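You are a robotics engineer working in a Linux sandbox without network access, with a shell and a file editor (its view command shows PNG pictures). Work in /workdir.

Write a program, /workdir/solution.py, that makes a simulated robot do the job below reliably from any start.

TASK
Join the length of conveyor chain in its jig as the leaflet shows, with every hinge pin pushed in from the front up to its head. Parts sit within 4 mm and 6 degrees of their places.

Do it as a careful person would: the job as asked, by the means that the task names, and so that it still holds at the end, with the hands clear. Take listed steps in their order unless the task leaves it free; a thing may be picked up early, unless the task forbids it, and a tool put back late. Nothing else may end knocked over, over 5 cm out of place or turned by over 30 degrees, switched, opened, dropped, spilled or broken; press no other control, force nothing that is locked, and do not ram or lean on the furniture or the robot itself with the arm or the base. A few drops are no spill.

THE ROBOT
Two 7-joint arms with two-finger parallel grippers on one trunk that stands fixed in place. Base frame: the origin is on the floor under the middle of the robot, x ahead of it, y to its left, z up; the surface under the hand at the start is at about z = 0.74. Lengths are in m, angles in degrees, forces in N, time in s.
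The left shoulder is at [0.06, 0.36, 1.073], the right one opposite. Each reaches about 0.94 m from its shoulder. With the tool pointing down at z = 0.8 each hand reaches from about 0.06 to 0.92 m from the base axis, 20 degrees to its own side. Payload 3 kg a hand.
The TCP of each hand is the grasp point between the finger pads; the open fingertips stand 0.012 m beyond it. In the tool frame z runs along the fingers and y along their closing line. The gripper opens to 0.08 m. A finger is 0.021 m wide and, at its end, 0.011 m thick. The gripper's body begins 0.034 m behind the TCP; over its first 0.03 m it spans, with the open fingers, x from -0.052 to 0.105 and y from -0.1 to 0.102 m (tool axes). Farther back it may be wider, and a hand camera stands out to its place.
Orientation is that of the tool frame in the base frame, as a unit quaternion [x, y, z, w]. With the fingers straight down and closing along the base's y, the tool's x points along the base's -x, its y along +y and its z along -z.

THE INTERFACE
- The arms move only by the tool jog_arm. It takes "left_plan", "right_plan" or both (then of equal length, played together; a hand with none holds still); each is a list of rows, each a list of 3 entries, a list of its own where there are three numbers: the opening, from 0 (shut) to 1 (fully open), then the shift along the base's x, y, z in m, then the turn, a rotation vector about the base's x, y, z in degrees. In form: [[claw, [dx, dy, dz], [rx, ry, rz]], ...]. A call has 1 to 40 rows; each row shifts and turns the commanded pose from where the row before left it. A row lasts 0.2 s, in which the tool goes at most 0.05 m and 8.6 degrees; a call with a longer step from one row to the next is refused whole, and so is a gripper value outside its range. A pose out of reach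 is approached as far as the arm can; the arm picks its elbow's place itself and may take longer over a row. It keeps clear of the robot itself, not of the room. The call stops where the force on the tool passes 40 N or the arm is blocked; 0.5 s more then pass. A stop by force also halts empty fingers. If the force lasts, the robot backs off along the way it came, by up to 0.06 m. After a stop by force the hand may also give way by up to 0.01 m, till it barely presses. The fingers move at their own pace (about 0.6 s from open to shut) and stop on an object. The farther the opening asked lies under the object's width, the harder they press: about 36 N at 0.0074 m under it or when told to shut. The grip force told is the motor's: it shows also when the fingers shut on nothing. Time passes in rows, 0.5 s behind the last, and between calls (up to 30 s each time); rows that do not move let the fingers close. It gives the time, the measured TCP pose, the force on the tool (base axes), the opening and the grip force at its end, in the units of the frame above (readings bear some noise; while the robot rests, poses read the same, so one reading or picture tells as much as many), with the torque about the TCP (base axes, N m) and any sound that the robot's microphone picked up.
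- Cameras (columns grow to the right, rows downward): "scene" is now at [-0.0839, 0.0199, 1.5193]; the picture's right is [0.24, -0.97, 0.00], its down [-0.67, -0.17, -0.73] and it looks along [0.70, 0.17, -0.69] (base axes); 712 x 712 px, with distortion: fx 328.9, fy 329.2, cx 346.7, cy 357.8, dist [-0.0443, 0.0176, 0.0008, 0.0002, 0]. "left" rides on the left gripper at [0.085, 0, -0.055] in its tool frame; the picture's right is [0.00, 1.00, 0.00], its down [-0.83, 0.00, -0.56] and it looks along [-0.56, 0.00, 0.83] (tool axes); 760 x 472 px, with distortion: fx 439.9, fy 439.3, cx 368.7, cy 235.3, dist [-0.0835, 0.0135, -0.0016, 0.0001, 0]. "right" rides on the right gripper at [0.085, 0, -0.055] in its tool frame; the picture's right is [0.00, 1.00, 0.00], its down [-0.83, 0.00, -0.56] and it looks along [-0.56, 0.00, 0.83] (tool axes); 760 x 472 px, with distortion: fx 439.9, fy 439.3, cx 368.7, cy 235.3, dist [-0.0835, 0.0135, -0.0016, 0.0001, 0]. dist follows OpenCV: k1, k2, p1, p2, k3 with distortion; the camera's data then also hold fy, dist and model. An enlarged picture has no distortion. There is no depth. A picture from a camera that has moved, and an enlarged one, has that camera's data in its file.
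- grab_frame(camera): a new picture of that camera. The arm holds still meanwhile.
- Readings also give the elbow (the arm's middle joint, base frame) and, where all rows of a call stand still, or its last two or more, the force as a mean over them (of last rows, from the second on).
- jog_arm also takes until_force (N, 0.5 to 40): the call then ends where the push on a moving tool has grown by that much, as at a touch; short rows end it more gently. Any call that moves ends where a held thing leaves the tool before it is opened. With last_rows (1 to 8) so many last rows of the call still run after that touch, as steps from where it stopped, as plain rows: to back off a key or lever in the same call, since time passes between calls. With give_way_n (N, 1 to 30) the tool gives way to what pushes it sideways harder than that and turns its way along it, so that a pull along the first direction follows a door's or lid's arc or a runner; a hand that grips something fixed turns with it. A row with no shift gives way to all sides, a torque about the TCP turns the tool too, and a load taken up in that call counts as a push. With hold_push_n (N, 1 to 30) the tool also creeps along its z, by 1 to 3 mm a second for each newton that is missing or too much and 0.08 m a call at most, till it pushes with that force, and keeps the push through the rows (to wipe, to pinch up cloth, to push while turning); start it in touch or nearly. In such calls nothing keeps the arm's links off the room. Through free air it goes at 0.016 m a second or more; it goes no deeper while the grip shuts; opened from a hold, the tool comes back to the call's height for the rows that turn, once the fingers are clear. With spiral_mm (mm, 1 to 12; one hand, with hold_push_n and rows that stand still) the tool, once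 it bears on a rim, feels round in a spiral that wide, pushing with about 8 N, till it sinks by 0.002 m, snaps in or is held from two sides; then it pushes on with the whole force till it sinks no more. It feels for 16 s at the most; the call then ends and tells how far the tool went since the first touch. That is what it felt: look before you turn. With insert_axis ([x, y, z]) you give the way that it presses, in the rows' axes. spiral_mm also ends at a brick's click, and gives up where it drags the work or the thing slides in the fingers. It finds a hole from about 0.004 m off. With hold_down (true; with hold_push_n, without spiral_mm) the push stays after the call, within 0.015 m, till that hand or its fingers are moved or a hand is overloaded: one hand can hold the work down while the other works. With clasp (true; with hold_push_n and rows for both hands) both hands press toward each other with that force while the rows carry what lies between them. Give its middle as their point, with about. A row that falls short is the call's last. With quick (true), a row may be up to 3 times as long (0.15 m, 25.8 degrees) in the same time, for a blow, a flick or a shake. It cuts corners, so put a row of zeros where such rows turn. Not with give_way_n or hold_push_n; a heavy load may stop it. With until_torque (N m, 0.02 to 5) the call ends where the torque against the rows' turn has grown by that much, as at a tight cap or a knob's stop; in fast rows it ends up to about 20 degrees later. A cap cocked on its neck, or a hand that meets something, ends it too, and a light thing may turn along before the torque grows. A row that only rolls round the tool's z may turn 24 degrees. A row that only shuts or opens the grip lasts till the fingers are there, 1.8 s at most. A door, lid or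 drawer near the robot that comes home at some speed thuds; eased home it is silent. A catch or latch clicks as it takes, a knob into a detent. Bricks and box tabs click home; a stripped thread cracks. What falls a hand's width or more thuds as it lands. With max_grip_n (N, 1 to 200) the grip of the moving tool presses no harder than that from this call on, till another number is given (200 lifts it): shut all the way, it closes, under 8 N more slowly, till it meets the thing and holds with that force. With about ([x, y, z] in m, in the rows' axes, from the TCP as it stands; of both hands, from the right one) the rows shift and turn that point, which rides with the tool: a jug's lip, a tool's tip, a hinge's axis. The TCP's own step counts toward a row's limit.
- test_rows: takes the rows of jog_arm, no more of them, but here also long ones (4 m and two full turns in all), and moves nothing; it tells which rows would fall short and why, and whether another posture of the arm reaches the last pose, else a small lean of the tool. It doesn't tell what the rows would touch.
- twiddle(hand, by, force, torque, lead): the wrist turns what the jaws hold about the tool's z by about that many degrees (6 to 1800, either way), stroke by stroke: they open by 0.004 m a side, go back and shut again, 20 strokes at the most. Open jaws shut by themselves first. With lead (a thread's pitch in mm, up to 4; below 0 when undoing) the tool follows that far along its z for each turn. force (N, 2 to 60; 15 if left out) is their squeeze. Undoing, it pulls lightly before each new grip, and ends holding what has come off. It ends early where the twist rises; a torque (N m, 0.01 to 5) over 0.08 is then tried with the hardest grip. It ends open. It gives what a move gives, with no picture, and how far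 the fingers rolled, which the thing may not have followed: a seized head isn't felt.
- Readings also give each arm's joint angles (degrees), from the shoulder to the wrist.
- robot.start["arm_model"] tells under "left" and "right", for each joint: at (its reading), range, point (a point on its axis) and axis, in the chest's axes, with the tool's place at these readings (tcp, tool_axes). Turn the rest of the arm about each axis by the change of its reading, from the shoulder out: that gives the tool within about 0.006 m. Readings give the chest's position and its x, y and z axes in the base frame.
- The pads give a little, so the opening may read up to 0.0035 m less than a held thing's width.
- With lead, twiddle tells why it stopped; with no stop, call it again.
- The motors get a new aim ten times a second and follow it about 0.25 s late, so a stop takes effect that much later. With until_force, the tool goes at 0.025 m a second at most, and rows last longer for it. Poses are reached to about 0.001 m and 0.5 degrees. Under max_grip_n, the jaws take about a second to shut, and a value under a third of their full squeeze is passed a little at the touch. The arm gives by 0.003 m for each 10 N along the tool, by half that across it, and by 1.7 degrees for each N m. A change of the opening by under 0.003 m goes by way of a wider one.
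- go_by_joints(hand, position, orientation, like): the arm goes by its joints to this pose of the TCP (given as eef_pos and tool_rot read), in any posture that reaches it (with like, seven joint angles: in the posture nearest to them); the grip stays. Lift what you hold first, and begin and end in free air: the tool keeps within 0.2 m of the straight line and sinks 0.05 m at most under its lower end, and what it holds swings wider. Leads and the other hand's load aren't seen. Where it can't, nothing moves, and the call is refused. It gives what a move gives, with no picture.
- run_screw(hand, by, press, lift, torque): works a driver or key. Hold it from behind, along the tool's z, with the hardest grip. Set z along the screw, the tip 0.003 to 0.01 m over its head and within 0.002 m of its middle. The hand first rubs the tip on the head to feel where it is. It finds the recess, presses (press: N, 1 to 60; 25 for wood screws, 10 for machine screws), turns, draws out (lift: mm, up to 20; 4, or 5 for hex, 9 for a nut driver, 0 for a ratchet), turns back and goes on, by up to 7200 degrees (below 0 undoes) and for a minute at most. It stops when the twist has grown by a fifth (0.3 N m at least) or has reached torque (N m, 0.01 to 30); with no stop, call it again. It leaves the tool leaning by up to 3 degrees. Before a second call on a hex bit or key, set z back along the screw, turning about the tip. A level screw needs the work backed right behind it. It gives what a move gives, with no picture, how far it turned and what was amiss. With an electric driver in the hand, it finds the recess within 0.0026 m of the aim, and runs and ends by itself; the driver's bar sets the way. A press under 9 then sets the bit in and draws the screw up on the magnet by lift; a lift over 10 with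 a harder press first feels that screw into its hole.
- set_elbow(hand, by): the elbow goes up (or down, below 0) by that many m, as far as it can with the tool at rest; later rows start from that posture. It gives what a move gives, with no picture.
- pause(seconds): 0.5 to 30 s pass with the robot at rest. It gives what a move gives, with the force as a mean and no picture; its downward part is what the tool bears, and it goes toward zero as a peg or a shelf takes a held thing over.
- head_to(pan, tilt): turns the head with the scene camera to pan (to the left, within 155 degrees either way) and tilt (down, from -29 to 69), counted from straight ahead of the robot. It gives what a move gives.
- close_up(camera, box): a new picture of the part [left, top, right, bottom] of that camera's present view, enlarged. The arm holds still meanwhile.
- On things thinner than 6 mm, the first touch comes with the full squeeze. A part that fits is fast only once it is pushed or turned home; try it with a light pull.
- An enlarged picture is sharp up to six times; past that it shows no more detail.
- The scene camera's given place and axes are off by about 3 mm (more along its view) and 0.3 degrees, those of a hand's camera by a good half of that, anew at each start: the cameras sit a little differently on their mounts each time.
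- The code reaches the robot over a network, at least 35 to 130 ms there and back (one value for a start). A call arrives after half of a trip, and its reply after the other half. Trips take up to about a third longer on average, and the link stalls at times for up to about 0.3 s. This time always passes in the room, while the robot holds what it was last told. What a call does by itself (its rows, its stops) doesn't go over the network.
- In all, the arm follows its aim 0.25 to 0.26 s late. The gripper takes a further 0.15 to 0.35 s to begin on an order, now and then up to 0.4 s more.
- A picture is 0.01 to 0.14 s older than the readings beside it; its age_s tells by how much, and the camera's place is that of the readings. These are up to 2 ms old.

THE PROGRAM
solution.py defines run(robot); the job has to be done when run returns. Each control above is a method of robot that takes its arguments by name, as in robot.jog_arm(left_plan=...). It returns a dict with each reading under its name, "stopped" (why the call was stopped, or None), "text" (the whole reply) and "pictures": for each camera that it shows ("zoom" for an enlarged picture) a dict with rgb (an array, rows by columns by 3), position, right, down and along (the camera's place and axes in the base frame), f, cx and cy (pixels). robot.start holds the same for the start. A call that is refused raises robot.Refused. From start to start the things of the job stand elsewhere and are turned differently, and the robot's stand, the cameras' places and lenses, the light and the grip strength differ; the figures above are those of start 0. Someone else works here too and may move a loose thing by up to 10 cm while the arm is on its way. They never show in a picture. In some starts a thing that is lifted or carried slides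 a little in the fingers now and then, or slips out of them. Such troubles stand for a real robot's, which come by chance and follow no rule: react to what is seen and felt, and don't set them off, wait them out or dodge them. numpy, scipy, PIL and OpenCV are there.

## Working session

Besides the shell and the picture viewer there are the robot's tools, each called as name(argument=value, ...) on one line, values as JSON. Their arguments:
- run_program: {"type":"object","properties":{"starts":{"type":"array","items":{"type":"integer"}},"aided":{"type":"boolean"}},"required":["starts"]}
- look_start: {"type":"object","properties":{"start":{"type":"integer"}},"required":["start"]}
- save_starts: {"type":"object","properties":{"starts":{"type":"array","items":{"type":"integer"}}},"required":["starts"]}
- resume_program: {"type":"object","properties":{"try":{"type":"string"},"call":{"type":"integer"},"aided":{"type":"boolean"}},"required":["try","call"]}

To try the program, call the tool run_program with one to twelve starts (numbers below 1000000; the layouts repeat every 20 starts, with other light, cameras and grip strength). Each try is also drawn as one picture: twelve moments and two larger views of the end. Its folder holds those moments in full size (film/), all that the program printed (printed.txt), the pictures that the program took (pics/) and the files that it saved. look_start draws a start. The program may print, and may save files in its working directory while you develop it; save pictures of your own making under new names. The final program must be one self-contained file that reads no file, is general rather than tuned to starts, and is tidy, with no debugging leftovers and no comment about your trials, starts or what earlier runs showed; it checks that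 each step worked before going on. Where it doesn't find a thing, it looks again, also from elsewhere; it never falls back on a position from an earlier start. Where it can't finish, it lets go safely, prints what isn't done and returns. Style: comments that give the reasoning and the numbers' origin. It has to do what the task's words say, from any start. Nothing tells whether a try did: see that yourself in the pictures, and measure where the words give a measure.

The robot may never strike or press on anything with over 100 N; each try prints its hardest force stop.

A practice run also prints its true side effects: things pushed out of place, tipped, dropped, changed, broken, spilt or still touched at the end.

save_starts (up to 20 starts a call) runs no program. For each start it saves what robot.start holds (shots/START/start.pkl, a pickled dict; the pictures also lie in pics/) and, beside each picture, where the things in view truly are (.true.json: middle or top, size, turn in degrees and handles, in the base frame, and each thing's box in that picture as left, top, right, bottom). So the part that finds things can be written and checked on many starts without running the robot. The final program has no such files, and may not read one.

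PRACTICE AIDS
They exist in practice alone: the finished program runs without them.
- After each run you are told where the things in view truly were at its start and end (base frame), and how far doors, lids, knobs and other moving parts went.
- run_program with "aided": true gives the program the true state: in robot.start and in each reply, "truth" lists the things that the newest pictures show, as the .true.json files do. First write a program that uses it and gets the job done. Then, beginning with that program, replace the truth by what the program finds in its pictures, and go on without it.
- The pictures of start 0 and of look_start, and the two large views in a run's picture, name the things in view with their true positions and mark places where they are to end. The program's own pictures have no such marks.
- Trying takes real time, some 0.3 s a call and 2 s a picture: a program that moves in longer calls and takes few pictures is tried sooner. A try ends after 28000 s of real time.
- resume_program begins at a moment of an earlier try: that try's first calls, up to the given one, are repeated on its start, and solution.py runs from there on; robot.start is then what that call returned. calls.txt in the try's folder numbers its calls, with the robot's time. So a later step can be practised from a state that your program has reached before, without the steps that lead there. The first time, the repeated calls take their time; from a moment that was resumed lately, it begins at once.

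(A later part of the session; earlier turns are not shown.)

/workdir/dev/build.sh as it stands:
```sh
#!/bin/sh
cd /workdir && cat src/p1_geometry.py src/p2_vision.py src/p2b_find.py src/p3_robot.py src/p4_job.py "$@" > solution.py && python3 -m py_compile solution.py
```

```bash
cd /workdir && sed -n 1,460p src/p4_job.py
```

```text
# ------------------------------------------------------------------------------------------------
# The job
# ------------------------------------------------------------------------------------------------

# The leaflet: the links from left to right, and its steps 2 to 9. Pin i joins links i - 1 and i.
CHAIN = [PLAIN, FLIGHT, PLAIN, PLAIN, PLAIN, FLIGHT, PLAIN, PLAIN]
STEPS = [('link', 0), ('link', 1), ('pin', 1), ('link', 2), ('link', 3), ('pin', 2), ('pin', 3),
         ('link', 4), ('link', 5), ('pin', 4), ('pin', 5), ('link', 6), ('link', 7), ('pin', 6), ('pin', 7)]

TABLE = 740.0       # from the task; the jig gives the exact height
CRUISE = 85.0       # of fingers and load over the table: 10 mm more than the flights in the jig
PIN_LANE = [box((20, 320), (-150, -56), (0, 50))]     # where the fingers bring the pins in
LINK_LANE = [box((-20, 50), (-40, 40), (0, 40))]      # where they bring a link in, seen from its place
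RACK_PINS = -7.0    # the pins' axes in their rack, from the height of the jig's bed
PIN_DROOP = 2.8     # a pin on the table rests on its head and its tip
PINCH = 8.0         # things are held this far beyond the TCP, so that the hand's body clears the flights


class Grip:
    """A way to hold a part: the tool's pose seen from the part, the opening before, the width held."""

    def __init__(self, point, spin, lean, opening, width, cost, slack=0):
        self.tool = shift(*point) @ turn(z=spin) @ DOWN @ turn(y=lean) @ shift(z=-PINCH)
        self.opening, self.cost = opening, cost
        self.widths = width - slack - 3.6, width + slack + 1        # the pads give by up to 3.5 mm
        self.rest = np.eye(4)       # how the part stands on the table when the fingers open
        self.ends = np.eye(4)       # and how it lies after that

    def holds(self, width):
        return self.widths[0] < width < self.widths[1]


@functools.lru_cache(maxsize=None)
def grips(part):
    """The grips of cost 0 leave room for the jig's rail. The others are for a link that is far off or
    hemmed in, which is first put down somewhere handier. Leaning the hand adds 3.5 mm of reach a degree."""
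    if part is PIN:     # the head is pinched at the pads' front edge, the shaft points to the camera's side
        return [Grip((0, -10.5, lean / 10), -90, lean, 17, HEAD_WIDTH, lean / 10) for lean in (0, 12, 22)]
    found = []
    for spin, lean in itertools.product((0, 180), (0, 10, -10, 20, -20, 30, -30, 42)):
        cost = 10 + abs(lean) / 10
        found.append(Grip((0, 0, 11), spin, lean, 68, LINK_WIDTH, cost if lean else 0))
        found.append(Grip((-11, 0, 11), spin, lean, 64, LINK_WIDTH, cost + 2))        # by the fork
        if part is FLIGHT:
            found.append(Grip((0, 0, 32), spin + 90, lean, 24, 6, cost + 2))            # by the flight
        elif abs(lean) < 25:        # one finger on the tongue's tip, one in the fork, which is 28 mm wide
            found.append(Grip((7.7, 0, 7.5 + abs(lean) / 8), spin + 90, lean, 50, 39.4, cost + 2 + abs(lean) / 5))
        # As a last resort: a link is 73 mm across its corners, so the open hand goes over it at any heading.
        found += [Grip((-4, 0, 11.5), spin + skew, lean, 80, LINK_WIDTH, cost + 12, 20) for skew in range(20, 180, 20)]
    return found


@functools.lru_cache(maxsize=None)
def righting_grips(part):
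    """Grips from all round, for a link that has fallen over: by its sides, or by a fork's tip and the shoulder
    behind it. The hand swings it as near upright as it can, and from there it falls onto its feet. A plain link
    does so from up to 90 degrees over its round ends, anything else from 65."""
    holds = [((x, 0, z), spin, 70, LINK_WIDTH) for x in (-21, 3) for z in (4.5, 10.5) for spin in (0, 180)]
    holds += [((-7.75, y, AXIS_Z), spin, 52, 39.3) for y in (-24.5, 24.5) for spin in (90, 270)]
    found = []
    for (point, spin, opening, width), lean in itertools.product(holds, range(-180, 180, 15)):
        grip = Grip(point, spin, lean, opening, width, 14)
        if gap([(grip.tool, HAND + fingers(opening))], [(np.eye(4), part.solids)]) < 0:
            continue
        for tilt in (0, 25, -25, 50, -50) + (65, -65, 79, -79) * (part is PLAIN and width == LINK_WIDTH):
            T = resting(part, turn(*grip.tool[:3, 1] * tilt))
            lowest = min(apply(T @ grip.tool, solid.points)[:, 2].min() for solid in HAND)
            if (T @ grip.tool)[2, 2] < -0.52 and lowest > -8:
                grip.rest, grip.cost = shift(z=max(0, 7 - lowest)) @ T, grip.cost + abs(tilt) / 10
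                found.append(grip)
                break
    # Failing that, a plain link is moved on its back to where the hand has more room.
    for grip in map(copy.copy, grips(part) if part is PLAIN else ()):
        grip.rest = grip.ends = resting(part, turn(x=180))
        grip.tool, grip.cost = inv(grip.rest) @ grip.tool, grip.cost + 35
        found.append(grip)
    return found


def resting(part, T):
    return shift(z=-apply(T, part.points)[:, 2].min()) @ T


def corners(x, y, z=(0,)):
    return list(itertools.product(x, y, z))


def near(bodies, T, distance):
    return [(P, solids) for P, solids in bodies if apart(P, T) < distance + norm(solids[0].points, axis=1).max()]


class Load:
    """What a hand carries: the thing as it lay, and its pose seen from the tool."""

    def __init__(self, arm, thing, grip, T):
        self.arm, self.thing, self.grip, self.pose = arm, thing, grip, T

    def tool(self, T):
        """Where the tool is when the thing is at T."""
        return T @ inv(self.pose)


class Job:
    def __init__(self, robot):
        self.rig = Rig(robot)
        self.arms = [Arm(self.rig, 'left'), Arm(self.rig, 'right')]
        self.table, self.jig, self.leaflet, self.rack = TABLE, None, None, None
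        self.loose = []         # things that lie about
        self.seen = []          # every place where something has lain: the table surely reaches there
        self.chain = []         # poses of the links in the jig, seen from the jig
        self.gaps = {}          # by how much each joint's two holes miss each other along the chain
        self.threaded = set()   # joints with a pin in them
        self.pinned = set()     # joints whose pin is home
        self.attempts = []      # (arm, grip, place) of each pick that was begun and hasn't worked
        self.carried = None
        self.lost_at = []       # where things went missing
        self.doubted = []       # things that a close look did not bear out

    # ---- looking ----

    def survey(self):
        """Takes stock with the scene camera, the arms out of its way."""
        if self.jig is None:
            self.locate_jig()
        for arm in self.arms:
            self.park(arm)
        self.loose = [t for t in self.loose if not self.flat(t)]    # it misses fallen things, and a shoulder may hide the rack
        for x in ((-420, 220), (120, 720)):     # in two halves, for about 1 mm a pixel
            self.note(self.rig.look(apply(self.jig, corners(x, (-330, 330), (-BED_HEIGHT,)))), self.jig)
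        if self.rack is None:
            self.locate_rack()

    def locate_jig(self):
        """Finds the jig with the scene camera and measures it with a hand's. The difference, up to 10 mm, is
        the scene camera's error, which is then taken out of all its pictures."""
        for arm in self.arms:
            self.park(arm)
        pan, tilt = self.rig.robot.start['head pan, tilt']
        for turned_by in (0, 25, -25):
            self.rig.call('head_to', pan=pan + turned_by, tilt=tilt)
            seen = find_jig(self.rig.look(), self.table)
            if seen is not None:
                seen = find_jig(self.rig.look(apply(seen, corners((-80, 420), (-120, 80)))), self.table)
            if seen is not None:
                seen = upright(seen)
                behind = apply(seen, corners((-220, 560), (100, 480), (-BED_HEIGHT, 260)))
                self.leaflet = find_leaflet(self.rig.look(behind), seen)
                if self.leaflet is not None:
                    break
        else:
            raise Trouble('the jig and its leaflet are not in sight')
        arm = max(self.arms, key=lambda arm: arm.spare_reach(seen @ DOWN))
        self.calibrate(arm, seen)
        self.rig.scene_error = arm.jig @ inv(seen)
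        self.jig, self.leaflet = arm.jig, self.rig.scene_error @ self.leaflet
        self.table = self.jig[2, 3] - BED_HEIGHT

    def locate_rack(self):
        """The rack reaches 20 mm beyond its row of pins. A shoulder may hide part of that from the scene camera."""
        if not self.lying(PIN):
            self.search(PIN)
        for looks in range(3):
            pins = [apply(inv(self.jig), t.middle) for t in self.lying(PIN)]
            if not pins:
                raise Trouble('the pins are nowhere to be seen')
            (left, _, _), (right, _, _), y = np.min(pins, 0), np.max(pins, 0), np.median(pins, 0)[1]
            if len(pins) >= len(CHAIN) - 1 or looks == 2:
                break
            self.note(self.look_down(self.jig @ shift((left + right) / 2, y - 40, 260), self.arms).look(), self.jig)
        self.rack = [box((left - 20, right + 20), (y - 16, y + 36), (-BED_HEIGHT, -3))]

    def calibrate(self, arm, guess):
        """The camera's place on the hand and the arm's readings are each 1 to 2 mm off what is told. So the
        camera is set by the fingertips that it sees, and the jig is measured in this arm's own readings."""
        arm.opening = 80.0
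        end = min((shift(x, -25) for x in (25, JIG_LENGTH - 25)), key=lambda T: apart(guess @ T, shift(*arm.shoulder)))
        for x, y in ((0, -20), (-50, -20), (50, -20), (0, 30), (0, -60)):       # black tips need a light ground
            self.look_down(guess @ end @ shift(x, y, 190), [arm])
            view = arm.look()
            view.blockers = []
            tips, match = fit(view, RUBBER_TIPS, arm.pose, (5, 5, 5, 0.2, 0.05, 0.2), (5, 3, 1.5, 0.7))
            if match > 0.75:
                arm.camera = inv(tips) @ view.pose
                break
        else:
            raise Trouble(f'the {arm.name} camera does not show the fingertips')
        view = arm.look(apply(guess @ end, corners((-70, 70), (-50, 55))))

        def measured(guess):
            T, match = fit(view, JIG, guess, (10, 10, 0.01, 0.01, 0.01, 0.3), (14, 8, 4, 2, 1), self.chain_bodies(guess))
            if match < 0.35:
                raise Trouble(f'the {arm.name} camera does not show the jig')
            return T

        jig = measured(guess)
        arm.jig = arm.first_jig = measured(shift(z=self.feel_bed(arm, jig)) @ jig)

    def feel_bed(self, arm, jig):
        """How much higher the bed is than thought. The rail is too narrow to show that in one picture."""
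        bodies = [*self.chain_bodies(jig), (self.leaflet, LEAFLET), *(t.body for t in self.loose)]
        spots = [jig @ shift(x, -30, FINGERTIP) @ turn(z=spin) @ DOWN for x in range(50, 320, 25) for spin in (-90, 0, 180)]
        for T in sorted(spots, key=lambda T: norm(offset(arm.aim, T))):
            if arm.spare_reach(T) > 10 and self.room(T, 0, bodies) > 12:
                arm.opening = 4.0
                self.travel(arm, shift(z=14) @ T)
                if not arm.feel((0, 0, -28), 3, 0.7):
                    raise Trouble('the bed is not where it seems to be')
                return arm.pose[2, 3] - T[2, 3]
        return 0.0

    def see_jig(self, arm, view, others=()):
        """The arm's readings err by a millimetre from place to place, so the rail is measured again nearby. A stop
        that barely shows is easily mistaken: where it says more than that, the jig isn't shifted lengthwise."""
        for lengthwise in (2, 0.01):
            jig, match = fit(view, JIG, arm.jig, (lengthwise, 3, 0.01, 0.01, 0.01, 0.3), (4, 2.5, 1.2, 0.7),
                             [*self.chain_bodies(arm.jig), *others])
            if match > 0.4 and abs(offset(arm.first_jig, jig)[0]) < 1.3:
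                arm.jig = jig
                break

    def look_down(self, camera, arms):
        """Brings the camera of one of these arms to that place, looking straight down. Gives the arm."""
        tools = [camera @ turn(z=spin) @ DOWN @ turn(y=34) @ shift(*-CAMERA[:3, 3]) for spin in (-90, 90, 0, 180)]
        ways = [(arm.spare_reach(T) < 50, arm.parked, i, arm, T) for arm in arms for i, T in enumerate(tools)
                if arm.spare_reach(T) > 10 and gap([(T, HAND)], [(self.leaflet, LEAFLET)]) > 10]
        if not ways:
            raise Trouble('no hand reaches over the place to look at')
        *_, arm, T = min(ways, key=lambda way: way[:3])
        self.travel(arm, T)
        return arm

    def ground(self, point):
        """What is under that point: 'bed', 'rack' or 'table'."""
        x, y, _ = apply(inv(self.jig), point)
        if -20 < x < 357 and -60 < y < 14:
            return 'bed'
        return 'rack' if self.rack and self.rack[0].distance(np.array([x, y, -15])) < 0 else 'table'

    def lying(self, part):
        return [thing for thing in self.loose if thing.part is part]

    def flat(self, thing):
        """Whether it lies as it should on the table or the bed."""
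        floor = self.table + BED_HEIGHT * (self.ground(thing.middle) == 'bed')
        return thing.pose[2, 2] > 0.99 and abs(apply(thing.pose, thing.part.points)[:, 2].min() - floor) < 5

    def in_chain(self, thing):
        """Whether it is one of the links that are laid."""
        return any(thing.part is part and apart(self.jig @ T, thing.pose) < 22 for T, part in zip(self.chain, CHAIN))

    def note(self, view, jig):
        """Enters the links and pins that the view shows, in place of what was known there. Gives them."""
        def on(*grounds):
            return lambda T: apart(T, jig @ shift(JIG_LENGTH / 2)) < 650 and self.ground(T[:3, 3]) in grounds

        links, pins, bed = [], [], jig[2, 3]
        for z, ground in ((bed - BED_HEIGHT, 'table'), (bed, 'bed')):
            links += find_plain(view, z, on(ground)) + find_flights(view, z, on(ground))
            pins += find_pins(view, z + HEAD_WIDTH / 2, PIN_DROOP, on(ground)) if self.rack else []
        pins += find_pins(view, bed + RACK_PINS, 0, on('rack') if self.rack else on('table'))
        found = [t for t in links + pins if not self.in_chain(t)]
        # One that is known to lean may pass for one that lies flat, so both have their say.
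        found += [find_again(view, old) for old in self.loose if not self.flat(old)
                  and self.ground(old.middle) != 'rack' and any(old.is_at(t) for t in found)]
        found = distinct([t for t in found if t.match > (0.6 if any(map(t.is_at, self.doubted)) else 0.5 if t.part is PIN else 0.42)])
        return self.enter([t for t in found if view.inside(view.project(apply(t.pose, t.part.points))).all()])

    def enter(self, things):
        self.loose = things + [old for old in self.loose if not any(old.is_at(new) for new in things)]
        self.seen += [t.middle[:2] for t in things]
        return things

    def missing(self, part):
        """Whether fewer of them lie about than the chain still needs."""
        needed = len(CHAIN) - 1 - len(self.threaded) if part is PIN else CHAIN[len(self.chain):].count(part)
        return len(self.lying(part)) < needed

    def search(self, part):
        """Looks over the table with the hands' cameras, for things that the scene camera doesn't show or that
        have fallen and don't lie as they should. Two views of each place tell how high they are."""
        grid = itertools.product((170, -100, 420, -330), (-100, 60))
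        for x, y in [apply(inv(self.jig), T[:3, 3])[:2] for T in self.lost_at[::-1][:3]] + list(grid):
            views, arms = [], self.arms
            for dx, dy in ((-35, 20), (35, -20)):
                with contextlib.suppress(Trouble):
                    if self.missing(part):
                        arms = [self.look_down(self.jig @ shift(x + dx, y + dy, 270), arms)]
                        views.append(arms[0].look())
                        self.note(views[-1], self.jig)
            while self.missing(part) and len(views) == 2:
                known = [(self.jig, JIG_BODY), *self.chain_bodies(self.jig), *(t.body for t in self.loose)]
                clutter = [(self.leaflet, LEAFLET), (self.jig, self.rack or [])]
                found = find_tumbled(views, part, self.table, known, clutter)
                if found is None or any(found.is_at(t) for t in self.loose):
                    break
                self.enter([found])

    # ---- getting about ----

    def chain_bodies(self, jig):
        return [(jig @ T, part.solids) for T, part in zip(self.chain, CHAIN)]

    def obstacles(self, arm, but=None):
        jig = self.jig if arm.jig is None else arm.jig
        bodies = [(jig, JIG_BODY), (self.leaflet, LEAFLET)] + self.chain_bodies(jig)
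        return bodies + [t.body for t in self.loose if t is not but] + ([(jig, self.rack)] if self.rack else [])

    def room(self, T, opening, bodies):
        """How far the hand at that pose stays from the bodies and from the table."""
        solids = HAND + fingers(opening)
        lowest = min(apply(T, s.points)[:, 2].min() for s in solids)
        return min(lowest - self.table, gap([(T, solids)], near(bodies, T, 170)))

    def travel(self, arm, goal):
        """Up, across and down to the goal. The other arm makes way first."""
        for other in self.arms:
            if other is not arm:
                self.park(other)
        if arm.parked:
            arm.swing(self.gate(arm, goal))
        start, end = self.aloft(arm, arm.aim), self.aloft(arm, goal)
        if apart(start, end) > 25 or norm(offset(start, end)[3:]) > 15:
            arm.move(start, self.before_leaflet(start), self.before_leaflet(end), end, goal)
        else:
            arm.move(*([start, end] if apart(arm.aim, goal) > 3 else []), goal)

    def aloft(self, arm, T):
        """The pose raised so that the hand and its load pass over everything on the table."""
        points = [solid.points for solid in HAND + fingers(80)]
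        if self.carried and self.carried.arm is arm:
            points.append(apply(self.carried.pose, self.carried.thing.part.points))
        height = max([self.table + CRUISE] + [apply(t.pose, t.part.points)[:, 2].max() + 10 for t in self.loose])
        return shift(z=max(0, height - apply(T, np.concatenate(points))[:, 2].min())) @ T

    def before_leaflet(self, T):
        """The pose drawn back so that the hand, which sweeps 150 mm round the TCP, can turn before the leaning sheet."""
        if self.leaflet is None:
            return T
        _, y, z = apply(inv(self.leaflet), T[:3, 3])
        limit = min(z + 30, 265) * np.tan(np.radians(LEAFLET_LEAN)) - 175
        return shift(*self.leaflet[:3, 1] * min(0, limit - y)) @ T

    def gate(self, arm, T):
        """Toward that pose at shoulder height, over the leaflet's top: where the arm swings in and out."""
        way = (T[:3, 3] - arm.shoulder) * [1, 1, 0]
        return pose(arm.shoulder + unit(way) * np.clip(norm(way), 420, 540), T[:3, :3])

    def park(self, arm):
        """Out to the side and up, clear of the table, the scene camera and the other arm."""
        if not arm.parked:
            if arm.aim[2, 3] < self.table + 280:
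                start = self.aloft(arm, arm.aim)
                arm.move(start, self.before_leaflet(start), self.gate(arm, start), step=45)
            angle = self.rig.robot.start['head pan, tilt'][0] + 55 * arm.side
            arm.swing(shift(*arm.shoulder) @ turn(z=angle) @ shift(420) @ DOWN)
            arm.parked = True

    # ---- picking up and putting down ----

    def risk(self, arm, thing, grip, T=None, more=()):
        """0 if the arm can well take or leave the thing at T (where it lies, if left out) with that grip;
        it grows as the hand comes closer than 3 mm to something, and is infinite where there is no way."""
        T = thing.pose if T is None else T
        if arm.spare_reach(T @ grip.tool) < 6:
            return np.inf
        others = [body for body in self.obstacles(arm, thing) if thing.part is not PIN or body[1] is not self.rack]
        room = self.room(T @ grip.tool, grip.opening, [*others, *more])
        failures = sum(a is arm and g is grip and apart(place, T) < 12 for a, g, place in self.attempts)
        return np.inf if room < -6 else 2 * max(0, 3 - room) ** 2 + 10 * failures

    def bother(self, arm, tool):
        """The cost of getting there: an arm near the end of its reach may fall short, and changing arms or grips takes time."""
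        return max(0, 80 - arm.spare_reach(tool)) / 20 + 1.5 * arm.parked - 3 * (arm.over(tool) and not arm.parked)

    def inspect(self, arm, thing, grip):
        """Looks at the thing from over its grip. Gives it as it lies now; it may have been moved."""
        arm.opening = grip.opening
        self.attempts.append((arm, grip, thing.pose))
        self.travel(arm, self.aloft(arm, shift(z=55) @ thing.pose @ grip.tool))
        view = arm.look()
        found = [t for t in self.note(view, arm.jig) if thing.is_at(t)]
        if all(t.match < 0.6 for t in found):
            found.append(find_again(view, thing))
        self.loose = [t for t in self.loose if not thing.is_at(t)]
        best = distinct(found)[0]
        if best.match < 0.5:
            self.lost_at.append(thing.pose)
            self.doubted.append(thing)
            raise Trouble('a part does not lie as it seemed to')
        self.attempts.pop()
        return self.enter([best])[0]

    def take(self, things, plan):
        """Picks up one of the things, as plan(things) says once the hand's camera has seen it from there."""
        thing, arm, grip, spot = plan(things)
        for looks in range(4):
            if arm.jig is None:
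                self.calibrate(arm, self.jig)
            looker, thing = arm, self.inspect(arm, thing, grip)
            thing, arm, grip, spot = plan([thing])
            tool = thing.pose @ grip.tool
            if arm is looker and (looks or arm.over(tool)):
                break
        else:
            raise Trouble('the part cannot be made out')
        self.attempts.append((arm, grip, thing.pose))
        arm.opening = grip.opening
        up = unit([0, 0, 1] - tool[2, 1] * tool[:3, 1])     # along the pads, even if the thing leans
        self.travel(arm, shift(*up * (arm.aim[2, 3] - tool[2, 3])) @ tool)
        touched = arm.creep(shift(*up * 12) @ tool, 4, 5) or arm.settle(tool, 1.0, 3)
        if touched and arm.pose[2, 3] > tool[2, 3] + 2:
            raise Trouble('the hand met something on the way down')
        if not grip.holds(arm.grip(0)):
            arm.grip(grip.opening)
            raise Trouble('the fingers did not close on the part as they should')
        self.attempts.pop()
        self.loose.remove(thing)
        held = inv(arm.pose) @ thing.pose
        held[1, 3] = inv(grip.tool)[1, 3]       # closing has centred it
        self.carried = Load(arm, thing, grip, held)
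        return spot

    def see_held(self, view):
        """Measures how the carried thing sits in the fingers. It can slide and tip between the pads only."""
        load = self.carried
        arm, part = load.arm, load.thing.part
        if not load.grip.holds(arm.width):
            raise Trouble('the part has slipped out of the fingers')
        across = np.abs(load.pose[1, :3])       # the closing line, in the thing's axes
        spread = np.r_[3 - 2 * across, 0.7 + 5 * across]
        if part is PIN:
            spread[4] = 0.01
        T, match = fit(view, part, arm.pose @ load.pose, spread)
        if match < 0.75:
            pivot = arm.pose @ shift(z=PINCH)
            slips = itertools.product((-6, 0, 6), (-5, 0, 5), (-24, -12, 0, 12, 24))
            guesses = [pivot @ shift(x, 0, z) @ turn(y=tip) @ inv(pivot) @ arm.pose @ load.pose for x, z, tip in slips]
            T, match = fit(view, part, best_fit(view, part, [T] + guesses, spread, (4, 2, 1))[0], spread)
        if match < 0.5:
            raise Trouble('the carried part is not to be made out')
        load.pose = inv(arm.pose) @ T
        return T

    def put_down(self, T):
        """Sets the carried thing down at T, by touch."""
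        load = self.carried
        arm, tool = load.arm, load.tool(T)
        self.travel(arm, shift(z=25) @ tool)
        if not arm.creep(shift(z=8) @ tool, 2, 3):
            arm.feel((0, 0, -14), 2, 0.7)
        if arm.pose[2, 3] > tool[2, 3] + 13:        # more than it can have slid in the fingers
            self.attempts.append((arm, load.grip, T))
            raise Trouble('something is in the way of putting the part down')
        self.let_go()
        self.loose.append(Thing(load.thing.part, T @ inv(load.grip.rest) @ load.grip.ends))

    def let_go(self):
        self.carried.arm.grip(self.carried.grip.opening)
```

```bash
cd /workdir && sed -n 461,900p src/p4_job.py
```

```text
        self.carried = None

    def handy(self, thing, slot, T=None, more=()):
        """Whether an arm can take the link (at T) straight to that slot or, if it is on its back, turn it over."""
        T = thing.pose if T is None else T
        if T[2, 2] < 0:
            return any(grip.ends[2, 2] > 0 and arm.spare_reach(T @ grip.tool) > 40 and self.risk(arm, thing, grip, T) < 10
                       for arm in self.arms for grip in righting_grips(thing.part))
        return any(self.can_lay(arm, grip, slot) and arm.spare_reach(T @ grip.tool) > 15 and self.risk(arm, thing, grip, T, more) == 0
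                   for arm in self.arms for grip in grips(thing.part) if not grip.cost)

    def free_spot(self, arm, thing, grip, slot):
        """A near place on the table for the link that is in nobody's way and from where it can go into its slot."""
        points = np.array(self.seen + [p[:2] for p in apply(self.jig, corners((-40, 380), (-90, 40)))])
        table = ConvexHull(points).equations
        spots = [self.jig @ shift(x, y, -BED_HEIGHT) for x in range(-300, 600, 25) for y in range(-250, 200, 25)]
        spots = [T for T in spots if (table @ [*T[:2, 3], 1]).max() < 5 and apart(T, thing.pose) > 30]
        others = self.obstacles(arm, thing) + [(self.jig, PIN_LANE)] * (thing.part is FLIGHT)
        for spot in sorted(spots, key=lambda T: apart(T, thing.pose) + apart(T, self.jig @ LINK_PLACES[slot]) / 2):
            if gap([(spot, thing.part.solids)], near(others, spot, 80)) > 25:
                turns = [spot @ turn(z=angle) for angle in range(0, 360, 30)]
                for T in sorted(turns, key=lambda T: norm(offset(T @ grip.rest, thing.pose)[3:])):
                    if self.risk(arm, thing, grip, T @ grip.rest) < 1 and self.handy(thing, slot, T @ grip.ends):
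                        return T @ grip.rest
        return None

    def fetch(self, part):
        if not self.lying(part):
            raise Trouble('the part is nowhere to be seen')
        return self.lying(part)

    def clear_way(self, lane):
        """Puts loose links aside that lie in the lane, a list of (pose, solids)."""
        for _ in range(3):
            blocking = [t for t in self.loose if t.part is not PIN and gap([t.body], lane) < 5]
            if blocking:
                self.take_link(blocking, min(len(self.chain), len(CHAIN) - 1), aside=True)

    # ---- links ----

    def can_lay(self, arm, grip, slot):
        return all(arm.spare_reach(self.jig @ LINK_PLACES[slot] @ shift(x) @ grip.tool) > 12 for x in (0, 20))

    def plan_link(self, things, slot, aside=False):
        """The best of these links to take, with arm, grip and the spot to put it first (None: straight into the jig)."""
        flights = [(self.jig @ T, part.solids) for T, part in zip(LINK_PLACES, CHAIN) if part is FLIGHT]
        options = []
        for thing in things:
            # First go fallen links, those that the flights will hem in once they stand in the jig, and those in the pins' way.
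            ways = grips(thing.part) + (righting_grips(thing.part) if thing.pose[2, 2] < 0.95 else [])
            usable = [(arm, grip) for arm in self.arms for grip in ways if arm.spare_reach(thing.pose @ grip.tool) > 6]
            hemmed = not self.handy(thing, slot, more=flights) and self.handy(thing, slot)
            urgency = 4 * hemmed + 4 * (thing.part is FLIGHT and gap([thing.body], [(self.jig, PIN_LANE)]) < 0)
            if not any(self.risk(arm, thing, grip, more=flights) < 2 for arm, grip in usable):
                urgency = 20
            urgency += 35 * (not self.flat(thing))
            for arm, grip in usable:
                direct = not aside and not grip.cost and self.can_lay(arm, grip, slot)
                cost = (0 if direct else max(grip.cost, 9)) + self.bother(arm, thing.pose @ grip.tool) - urgency
                options.append((cost, thing, arm, grip, direct))
        best, least = None, np.inf
        for cost, thing, arm, grip, direct in sorted(options, key=lambda option: option[0]):
            if cost < least and (cost := cost + self.risk(arm, thing, grip)) < least:
                spot = None if direct else self.free_spot(arm, thing, grip, slot)
                if direct or spot is not None:
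                    best, least = (thing, arm, grip, spot), cost
        if best is None:
            raise Trouble('no link can be taken')
        return best

    def take_link(self, things, slot, aside=False):
        """Takes one of the links for that slot. False if it had to be (or was to be) put aside instead."""
        spot = self.take(things, lambda things: self.plan_link(things, slot, aside))
        if spot is not None:
            self.put_down(spot)
        return spot is None

    def add_link(self, slot):
        self.clear_way([(self.jig @ LINK_PLACES[slot], LINK_LANE)])
        things = self.fetch(CHAIN[slot])
        for _ in range(4):
            if self.take_link(things, slot):
                break
            things = self.loose[-1:]
        else:
            raise Trouble('the link could not be brought within reach')
        arm = self.carried.arm
        self.bring_link(slot)
        if not any(self.lay_link(slot, attempt) for attempt in range(3)):
            raise Trouble('the link does not go into its place')
        self.let_go()
        self.chain.append(LINK_PLACES[slot])
        self.gaps[slot] = 0.0
        arm.move(shift(z=60) @ arm.aim)
        view = arm.look(apply(arm.jig @ LINK_PLACES[slot], corners((-70, 70), (-45, 50), (0, 20))))
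        self.see_links(arm, view, (slot - 1, slot))

    def bring_link(self, slot):
        """Carries the link alongside the jig to its slot, not over the chain, which it could catch or fall on."""
        load, place = self.carried, LINK_PLACES[slot]
        arm, (x, y, _) = load.arm, apply(inv(self.jig), load.thing.middle)
        if self.ground(load.thing.middle) == 'bed' or x > place[0, 3] + 19:
            return
        lane = 55 if y > -22 else -100      # 42 mm off the jig's walls; a link is 37 from its middle to a corner
        way = [shift(*self.jig[:3, 1] * (lane - y)) @ arm.aim] if -100 < y < 55 else []
        for T in way + [load.tool(self.jig @ place @ shift(19, lane - place[1, 3]))]:
            T = self.before_leaflet(self.aloft(arm, T))
            if arm.spare_reach(T) > 15:
                self.travel(arm, T)

    def lay_link(self, slot, attempt):
        """The fork has only 0.5 mm of play on the tongue, less than the arm can aim. So the link is set
        against the rail, as its neighbour is, and slid home along it."""
        load, place, off_rail = self.carried, LINK_PLACES[slot], 0
        arm, thing = load.arm, load.thing
        # The last link comes in with its tongue raised over the right stop, turned about the fork's hole.
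        raised = FORK_HOLE @ turn(y=-8 if slot == len(CHAIN) - 1 else 0) @ inv(FORK_HOLE)
        self.travel(arm, load.tool(arm.jig @ place @ shift(19, -2.5, 22) @ raised))
        view = arm.look()
        in_hand = [(self.see_held(view), thing.part.solids)]
        self.see_jig(arm, view, in_hand)
        if slot:
            self.see_link(arm, view, slot - 1, in_hand)
            x, y = offset(place, self.chain[-1] @ shift(PITCH))[:2]
            # Up to its neighbour, but as much toward its own place as the pin's play allows.
            place, off_rail = place @ shift(np.clip(x - np.clip(x, -0.5, 0.5), -6, 2)), max(0, -y)
        held, goal = load.pose, arm.jig @ place
        along, back = goal[:3, 0], goal[:3, 1]
        # The fingers must stay above the rail, and the hand above the flights.
        if self.room(goal @ inv(held), round(arm.width), [(arm.jig, JIG.solids), *self.chain_bodies(arm.jig)[:-1]]) < -0.5:
            raise Trouble('the link sits badly in the fingers')

        def where():
            return offset(goal, arm.pose @ held @ inv(raised))[0]

        def slide():
            arm.feel(-along * (where() - 2) + back * 0.3, 7, 1.5)
            return where() < 4

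        if arm.settle(goal @ shift(19, -2.5, 1.8) @ raised @ inv(held), 1.2, 3) or not arm.feel(back * 5, 2, 0.5):
            return False
        arm.feel(back * 0.4, 7, 0.5)
        start = arm.aim
        if off_rail > 0.8 or not slide():
            # Press on the tongue from farther in front and wipe back: the fork drops on and takes it to the rail.
            wipe = off_rail + 2 + attempt
            arm.move(start, shift(*-back * wipe) @ start, step=5)
            arm.feel(-along * 12, 3, 0.6)
            arm.feel(-along * 1.2 + back * (wipe + 0.3), 15, 0.25)
            if not slide():
                arm.move(start, shift(*-back * 2) @ start, step=5)
                return False
        if slot == len(CHAIN) - 1:
            level = arm.aim @ held @ inv(raised) @ inv(held)
            raised = np.eye(4)
            arm.creep(shift(*-back * 0.3) @ level, 8, 0.5)
        arm.inch(-along, where, 6)
        arm.feel((0, 0, -4.5), 2, 0.5)
        return True

    def see_link(self, arm, view, slot, others=()):
        """Measures the link of that slot, if it shows. One that is gone, and that no pin held, counts as not laid."""
        chain, place = self.chain_bodies(arm.jig), arm.jig @ LINK_PLACES[slot]
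        spread, others = (3, 2, 1, 0.7, 0.7, 2), [*chain[:slot], *chain[slot + 1:], *others]
        others += near([t.body for t in self.loose], place, 50)
        if Edges(view, CHAIN[slot], chain[slot][0], 1, others).expected < 110:     # 300 samples in full view
            return False
        T, match = fit(view, CHAIN[slot], chain[slot][0], spread, others=others)
        if match < 0.75:    # the pad's edge and the link's lie 4 mm apart and can be taken for each other
            guesses = [T] + [place @ shift(x, y) for x in (-4, 0, 4) for y in (0, -3.5, -7)]
            T, match = best_fit(view, CHAIN[slot], guesses, spread, others=others)
        error = offset(place, T)
        if match > 0.42 and np.all(np.abs(error) < (9, 12, 2, 3, 3, 8)):
            self.chain[slot] = LINK_PLACES[slot] @ shift(*error[:3]) @ turn(z=error[5])
            return True
        if slot > max(self.threaded, default=-1):
            del self.chain[slot:]
            raise Trouble(f'link {slot + 1} is not in its place')
        return False

    def see_links(self, arm, view, slots, others=()):
        """Measures the rail and the links of these slots. Pictures from different places disagree by a
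        millimetre, so a joint's gap is taken only from two links in the same one."""
        self.see_jig(arm, view, others)
        shown = [slot for slot in slots if 0 <= slot < len(self.chain) and self.see_link(arm, view, slot, others)]
        for slot in shown:
            if slot - 1 in shown:
                self.gaps[slot] = self.chain[slot][0, 3] - self.chain[slot - 1][0, 3] - PITCH

    def look_at_joint(self, slot):
        """A picture from straight over the links' front faces, where a gap under a pin's head shows."""
        place = LINK_PLACES[slot] @ shift(-PITCH / 2)
        arm = self.look_down(self.jig @ shift(place[0, 3], -LINK_WIDTH, 175), [a for a in self.arms if a.jig is not None])
        view = arm.look(apply(arm.jig @ place, corners((-65, 95), (-100, 48), (0, 10))))
        self.see_links(arm, view, (slot - 1, slot, slot + 1))
        return arm, view

    def astray(self):
        """The links that need setting right, and by how much along the chain. The task allows 4 mm; a link that
        waits for its pin has to be closer to its neighbour's pitch than the pin's pointed tip can draw it."""
        found = []
        for slot, (T, place) in enumerate(zip(self.chain, LINK_PLACES)):
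            waits = slot and slot not in self.threaded
            x, y, *_, yaw = offset(place, T)
            x = self.gaps[slot] if waits else x
            if abs(x) > (1.6 if waits else 2.8) or y < -2 or abs(yaw) > 3.5:
                found.append((slot, -x))
        return found

    def set_right(self):
        """Grips a link that lies off its place, draws it along and squares it against the rail. The pins' play,
        0.7 mm each, adds up toward the right, so of the pinned links the last goes first."""
        slot, way = min(self.astray(), key=lambda found: -found[0] if found[0] in self.threaded else found[0])
        T = self.chain[slot]
        ways = [(arm.parked, arm, grip) for arm in self.arms for grip in grips(CHAIN[slot])
                if arm.jig is not None and not grip.cost and self.can_lay(arm, grip, slot)]
        _, arm, grip = min(ways, key=lambda way: way[0])
        tool = arm.jig @ shift(*T[:3, 3]) @ grip.tool
        arm.opening = grip.opening
        self.travel(arm, shift(z=20) @ tool)
        if arm.settle(tool, 0.8, 3) or not grip.holds(arm.grip(0)):
            arm.grip(grip.opening)
            raise Trouble(f'link {slot + 1} could not be gripped in the jig')
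        along = arm.jig[:3, 0] * np.sign(way)
        goal = arm.pose[:3, 3] + along * abs(way)
        arm.inch(along, lambda: (goal - arm.pose[:3, 3]) @ along, 8)
        arm.feel(arm.jig[:3, 1] * (LINK_PLACES[slot][1, 3] - T[1, 3] + 1), 5, 0.5)
        arm.grip(grip.opening)
        for n in range(len(self.chain) - 1, -1, -2):
            self.look_at_joint(n)

    # ---- pins ----

    def hole(self, jig, joint):
        """The pose of a pin that is home in that joint. Both links lie on the bed, so both tell its height."""
        return jig @ shift(z=(self.chain[joint - 1][2, 3] - self.chain[joint][2, 3]) / 2) @ self.chain[joint] @ FORK_HOLE

    def pin_way(self, joint, grip):
        return [self.hole(self.jig, joint) @ shift(y=y) @ grip.tool for y in (-62, -40, -20, 0)]

    def plan_pin(self, things, joint):
        """The pin, arm and grip to take. Stray pins go first; the rack is emptied from the left."""
        options = []
        for arm, grip in itertools.product(self.arms, grips(PIN)):
            reach = min(arm.spare_reach(T) for T in self.pin_way(joint, grip))
            for thing in things if reach > 8 else ():
                cost = grip.cost + self.bother(arm, thing.pose @ grip.tool) + apply(inv(self.jig), thing.middle)[0] / 200
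                cost -= min(reach, 40) / 10 + 30 * (self.ground(thing.middle) != 'rack')
                options.append((cost + self.risk(arm, thing, grip), thing, arm, grip))
        if min((option[0] for option in options), default=np.inf) == np.inf:
            raise Trouble('no pin can be taken')
        return *min(options, key=lambda option: option[0])[1:], None

    def add_pin(self, joint):
        if joint not in self.threaded:
            self.clear_way([(T, HAND + fingers(17)) for T in self.pin_way(joint, grips(PIN)[0])])
            self.take(self.fetch(PIN), lambda things: self.plan_pin(things, joint))
            load = self.carried
            depth = self.thread_pin(joint)
            self.threaded.add(joint)
            self.let_go()
            self.press_pin(load.arm, load.grip, joint, depth, 9)
        self.seat_pin(joint)

    def thread_pin(self, joint):
        """Pushes the carried pin in as far as it goes in the fingers. Gives how far its head then stands off."""
        arm = self.carried.arm
        self.travel(arm, self.carried.tool(self.hole(arm.jig, joint) @ shift(0, 3, 52)))
        view = arm.look(apply(self.hole(arm.jig, joint), corners((-62, 62), (-15, 70), (0, 55))))
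        pin = [(self.see_held(view), PIN.solids)]
        self.see_links(arm, view, (joint - 1, joint), pin)
        if abs(self.gaps[joint]) > 2.5:
            raise Trouble('the holes of the joint do not meet')
        held, hole = self.carried.pose, self.hole(arm.jig, joint)

        def tool(depth, across=0.0, up=0.0):
            return hole @ shift(across, depth, up) @ inv(held)

        def depth():
            return offset(hole, arm.pose @ held)[1]

        bodies = [(arm.jig, JIG_BODY), *self.chain_bodies(arm.jig)]
        # Short of home: fingers that touch the link would drag the chain along as they open.
        deepest = next((d for d in (-3, -8, -16, -24) if gap([(tool(d), HAND)], bodies) > 0), None)
        if deepest is None:
            raise Trouble('the pin sits badly in the fingers')
        start = -PIN_LENGTH - 3
        arm.move(tool(start - 3, 0, 52), tool(start - 3, 0, 25))
        try:
            # The pointed tip finds the hole from 2 mm off. Taps of 2.5 N don't tip the pin in the fingers,
            # and its height is what one picture shows least well.
            for spot in ((0, 0), (0, -2.2), (0, 2.2), (-2.2, 0), (2.2, 0), (0, -4.4), (0, 4.4)):
                if arm.settle(tool(start, *spot), 0.6, 5, hole[:3, [0, 2]].T):
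                    raise Trouble('the hand met something in front of the jig')
                arm.creep(tool(start + 10, *spot), 2.5, 1.0)
                if depth() > -PIN_LENGTH + 2.7:
                    arm.creep(tool(deepest, *spot), 6, 1.55)
                # Held up at the tongue: the pin drags the loose fork to and fro till the holes meet.
                for drag in (-1.8, 1.8):
                    if -PIN_LENGTH + 10 < depth() < -28:
                        arm.creep(tool(depth() - 2, spot[0] + drag, spot[1]), 8, 1.0)
                        arm.creep(tool(deepest, spot[0] + drag / 2, spot[1]), 6, 1.55)
                if depth() > -28:
                    return depth()
                arm.move(tool(start, *spot), step=5)
            raise Trouble('the pin does not go into its hole')
        except Trouble:     # lifting a pin that is partly in would lift the chain
            arm.move(shift(*hole[:3, 1] * (start - 3 - depth())) @ arm.aim, step=5)
            raise

    def press_pin(self, arm, grip, joint, depth, force):
        """Pushes on the head with the shut fingertips."""
        hole = self.hole(arm.jig, joint)
        behind = hole @ shift(y=min(depth, 0) - HEAD_LENGTH - 4) @ grip.tool
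        if norm(offset(arm.aim, behind)[:3]) < 25:
            arm.move(behind, step=8)
        else:
            self.travel(arm, shift(z=15) @ behind)
            if arm.creep(behind, 4, 3):
                raise Trouble('the hand met something in front of the jig')
        arm.grip(0)
        arm.feel(hole[:3, 1] * (10 - min(depth, 0)), force, 1.0)
        arm.move(shift(*hole[:3, 1] * -6) @ arm.aim, step=8)

    def seat_pin(self, joint):
        """Looks at the head, and presses harder as long as it stands off the link."""
        self.pinned.discard(joint)
        for force in (12, 18, 28, None):
            depth = self.see_head(joint)
            if depth is None:
                raise Trouble('the pin is not in its hole')
            if depth > (-0.6 if force else -1.0):       # the tongue's side play alone is 1 mm
                self.pinned.add(joint)
                return
            ways = [(arm, grip) for grip in grips(PIN) for arm in sorted(self.arms, key=lambda arm: arm.parked)
                    if arm.jig is not None and min(arm.spare_reach(T) for T in self.pin_way(joint, grip)) > 8]
            if force and ways:
                self.press_pin(*ways[0], joint, depth, force)
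        raise Trouble('the pin does not go home')

    def see_head(self, joint):
        """How far the head of the pin in that joint stands off the link (below 0); None if there is no pin."""
        arm, view = self.look_at_joint(joint)
        hole, ys = self.hole(arm.jig, joint), np.arange(-1.5, -66, -0.5)
        red = view.sample(coloured(view, 'red', 0.25).astype(np.float32), view.project(apply(hole, corners((0,), ys)))) > 0.5
        if red[:10].mean() < 0.5:
            self.threaded.discard(joint)
            return None
        self.threaded.add(joint)
        guess = hole @ shift(y=ys[red][-1] + HEAD_LENGTH)
        T, match = fit(view, PIN, guess, (1, 3, 0.3, 0.3, 0.01, 0.5), others=self.chain_bodies(arm.jig))
        return offset(hole, T if match > 0.4 else guess)[1]

    # ---- the whole ----

    def put_away(self):
        """Leaves what a hand still holds in a safe place."""
        load = self.carried
        if load and load.arm.width > load.grip.widths[0]:
            spot = None if load.thing.part is PIN else self.free_spot(load.arm, load.thing, load.grip, len(self.chain))
            self.put_down(load.thing.pose if spot is None else spot)
        elif load:
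            self.lost_at.append(load.arm.pose)
        self.carried = None

    def recover(self, step):
        """At the start and after a mishap: empties the hand, finds all that the chain still needs, and checks the
        links that no pin holds yet."""
        self.put_away()
        if step[0] == 'pin':        # a second pin must never be driven at the first
            self.see_head(step[1])
        self.survey()
        for part in (PLAIN, FLIGHT, PIN):
            if self.missing(part):
                self.search(part)
        self.doubted = []
        for slot in range(len(self.chain) - 1, max(self.threaded, default=-1), -2):
            self.look_at_joint(slot)

    def undone(self):
        return [(kind, n) for kind, n in STEPS if (n >= len(self.chain) if kind == 'link' else n not in self.pinned)]

    def do(self):
        failures, shaken = collections.Counter(), True
        while max(failures.values(), default=0) < 8:
            step = (self.undone() or [('check', 0)])[0]
            try:
                if shaken:
                    self.recover(step)
                    shaken = False
                for arm in self.arms:
                    if arm.twisted:
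                        self.park(arm)
                for _ in range(3):
                    if self.astray():
                        self.set_right()
                if step[0] == 'link':
                    self.add_link(step[1])
                elif step[0] == 'pin':
                    self.add_pin(step[1])
                else:
                    for joint in sorted(self.pinned, reverse=True):
                        self.seat_pin(joint)
                    if not self.astray():
                        break
                    raise Trouble('the chain lies off its place')
            except Trouble as trouble:
                print(f'{name(step)}: {trouble}')
                failures[step] += 1
                shaken = True

    def leave(self):
        with contextlib.suppress(Trouble):
            self.put_away()
        if self.carried:
            self.let_go()
        for arm in self.arms:
            with contextlib.suppress(Trouble):
                self.park(arm)
        left = [name(step) for step in self.undone()] + [f'link {slot + 1} in its place' for slot, _ in self.astray()]
        print('Not done: ' + ', '.join(left) if left else 'The chain is joined and every pin is home.')


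def name(step):
    kind, number = step
    return {'link': f'link {number + 1}', 'pin': f'pin {number}', 'check': 'last look'}[kind]


def run(robot):
    job = Job(robot)
    try:
        job.do()
    finally:
        job.leave()
```

```bash
cd /workdir && cat dev/t_plan.py && dev/build.sh && time python3 dev/t_plan.py 2>&1 | tail -40
```

```text
exec(open('/workdir/dev/core.py').read())
import time
lay=pickle.load(open('/workdir/dev/layouts.pkl','rb'))
class FakeRobot:
    def __init__(s,n): s.start=pickle.load(open(f'/workdir/shots/{n%20}/start.pkl','rb'))
def setup(s):
    jig,lf,tr=lay[s]; J=Job(FakeRobot(s)); J.jig=upright(jig)
    pins=np.array([t['centre'] for t in tr if 'pin' in t['name']])*1000
    # the rack stands at a fixed place from the jig: use it to take out the scene camera's bias
    c=apply(inv(J.jig),pins.mean(0)); C=J.jig@shift(c[0]-RACK[0],c[1]-RACK[1],c[2]+7)@inv(J.jig)
    J.jig=C@J.jig; J.leaflet=C@lf; J.leaflet[2,3]=740
    for t in tr:
        c=np.array(t['centre'])*1000
        if 'link' in t['name']: J.loose.append(Thing(PLAIN if 'plain' in t['name'] else FLIGHT, shift(c[0],c[1],740)@turn(z=t['yaw'])))
        elif 'pin' in t['name']: J.loose.append(Thing(PIN, shift(*c)@turn(z=t['yaw'])@shift(y=-23)))
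    J.seen=[t.middle[:2] for t in J.loose]
    pins=[apply(inv(J.jig),t.middle) for t in J.loose if t.part is PIN]
    (left, _, _), (right, _, _), y = np.min(pins, 0), np.max(pins, 0), np.median(pins, 0)[1]
    J.rack=[box((left - 20, max(right, left + 180) + 20), (y - 16, y + 36), (-BED_HEIGHT, -3))]
    for a in J.arms: a.parked=True; a.jig=J.jig
    return J
RACK=(418.5,90)
if __name__=='__main__':
  for s in [int(a)+20 for a in sys.argv[1:]] or range(20,40):
    t0=time.time(); J=setup(s)
    def use(arm):
        for a in J.arms: a.parked=a is not arm
    out=[]
    try:
      for kind,n in STEPS:
        if kind=='link':
            for _ in range(3):
                thing,arm,grip,spot=J.plan_link([t for t in J.loose if t.part is CHAIN[n]],n); use(arm); r=J.risk(arm,thing,grip); J.loose.remove(thing)
                r=f'!{r:.0f}' if r>0.5 else ''
                if spot is None: out.append(f'{arm.name[0].upper()}{arm.spare_reach(thing.pose@grip.tool):.0f}{r}'); J.chain.append(LINK_PLACES[n]); break
                out.append(f'[{arm.name[0]} c{grip.cost:.1f}{r} r{arm.spare_reach(thing.pose@grip.tool):.0f} {apply(inv(J.jig),thing.middle)[:2].round().astype(int).tolist()}>{apart(spot,thing.pose):.0f}]'); J.loose.append(Thing(thing.part,spot))
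        else:
            b=[t for t in J.loose if t.part is FLIGHT and min(J.room(T,17,[t.body]) for T in J.pin_way(n,grips(PIN)[0]))<8]
            if b: out.append('BLOCK')
            t,arm,grip,_=J.plan_pin([t for t in J.loose if t.part is PIN],n); use(arm); r=J.risk(arm,t,grip)
            out.append('p'+arm.name[0]+(f'{grip.cost}' if grip.cost else '')+(f'!{r:.0f}' if r>0.5 else '')); J.loose.remove(t)
    except Trouble as e: out.append(str(e)+str([(t.middle.round(),round(heading(t.pose[:,0]))) for t in J.loose if t.part is CHAIN[n]]))
    print(s-20,' '.join(out),round(time.time()-t0,1),flush=True)
0 L326 L350 pl1.2 L245 L261 pl1.2 pr R56 L140 pr pr [l c0.0 r93 [140, 77]>35] L85 [l c12.0 r163 [-81, 30]>35] L188 pr pr 3.2
1 L170 L284 pr R64 L89 pr!3 pr L199 L200 pr!3 pr L221 [l c15.0!1 r32 [125, 82]>50] R34 pr!3 pr 3.1
2 L294 L121 pl L317 L403 pl1.2!3 pr R162 [l c12.0 r334 [-28, -95]>37] L360 pr!3 pr L114 L28 pr!3 pr 3.4
3 L259 L39 pr R340 L140 pr!3 pr L72 [l c0.0 r368 [-243, -133]>44] L363 pr!3 pr L31 [r c0.0 r175 [60, -145]>44] R190 pr!3 pr 3.0
4 R112 R53 pr R113 R206 pr!3 pr R267 [l c0.0 r300 [-159, -66]>35] L301 pr!3 pr L192 L148 pr!3 pr 2.6
5 L351 L142 pr L234 [l c0.0 r367 [-153, -132]>42] L337 pr!3 pr [r c0.0 r222 [160, -164]>42] L262 L89!4 pr!3 pr [l c15.0 r126 [54, 49]>52] L123 [l c18.0!2 r79 [-124, 218]>43] L68 pr!3 pr 7.0
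6 L330 L200 pr R62 L266 pr pr [l c0.0 r154 [-108, 123]>33] L145 L284 pr pr [r c12.0 r75 [87, 111]>38] R105 [l c13.0 r134 [-71, 214]>39] L97 pr pr 4.5
7 L252 L83 pl2.2 L251 L262 pr2.2!2 pr1.2 L47 [l c14.0 r28 [-80, 176]>59] L20 pr!3 pr [r c0.0 r104 [144, -157]>31] R120 [l c12.0!7 r26 [200, 54]>181] R102 pr1.2!3 pr 5.9
8 L298 L381 pl L294 L441 pl pl L465 [l c0.0 r116 [-89, 228]>55] L167 pr pr L277 L134 pr pr 3.2
9 L390 L332 pl L417 L216 pl pl L149 [l c0.0!2 r174 [37, 109]>36] L203 pr pr R229 [r c12.0 r83 [210, 82]>36] R64 pr pr 5.6
10 L433 L183 pr R93 R330 pr pr L310 L151 pr pr L237 L51 pr pr 2.8
11 L335 L321 pl2.2 L255 L245 pr pr R237 L73 pr pr L38 [l c0.0 r214 [-204, -29]>36] L239 pr pr 2.5
12 R364 R227 pr R125 R14 pr pr [r c12.0 r158 [19, 82]>206] R263 R68 pr pr [r c12.0 r211 [132, 80]>206] R386 [r c25.0 r19 [-211, 154]>81] R24 pr!2 pr 10.2
13 L372 [l c0.0 r246 [-115, 43]>46] L287 pl L275 L373 pl1.2!3 pr L418 [l c15.0 r89 [-63, 282]>114] L108 pr!3 pr L211 [l c12.0 r128 [222, 59]>41] L91 pr!3 pr 4.8
14 L357 L38 pl L418 L88 pl1.2 pr R122 [l c0.0 r331 [-178, -43]>34] L315 pr pr [l c0.0 r448 [-177, -167]>32] L433 [l c12.0 r107 [24, 166]>49] L141 pr pr 3.6
15 L354 L254 pr L296 L89 pr!3 pr L45 [l c12.0 r32 [197, 151]>51] L17 pr!3 pr L37 [l c12.0 r212 [222, -143]>54] L181 pr!3 pr 3.5
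16 L39 L307 pr L315 L136 pr!3 pr L273 L80 pr!3 pr [l c11.0 r295 [30, -119]>46] L269 [l c13.0 r19 [-115, 241]>77] L17 pr!3 pr 3.1
17 L397 L221 pr R273 R69 pr pr L415 L426 pr pr L204 [l c15.0 r86 [199, 51]>56] L71 pr pr 6.2
18 L360 L191 pr R339 R160 pr pr L295 L59 pr pr L259 [l c12.0 r304 [67, -85]>51] L285 pr pr 5.6
19 L247 L117 pr R282 R62 pr pr L17 L327 pr pr [l c0.0 r219 [-235, -36]>37] L214 [l c0.0 r87 [-241, 100]>30] L114 pr pr 2.6
real	1m27.325s
user	1m25.811s
sys	0m0.189s
```

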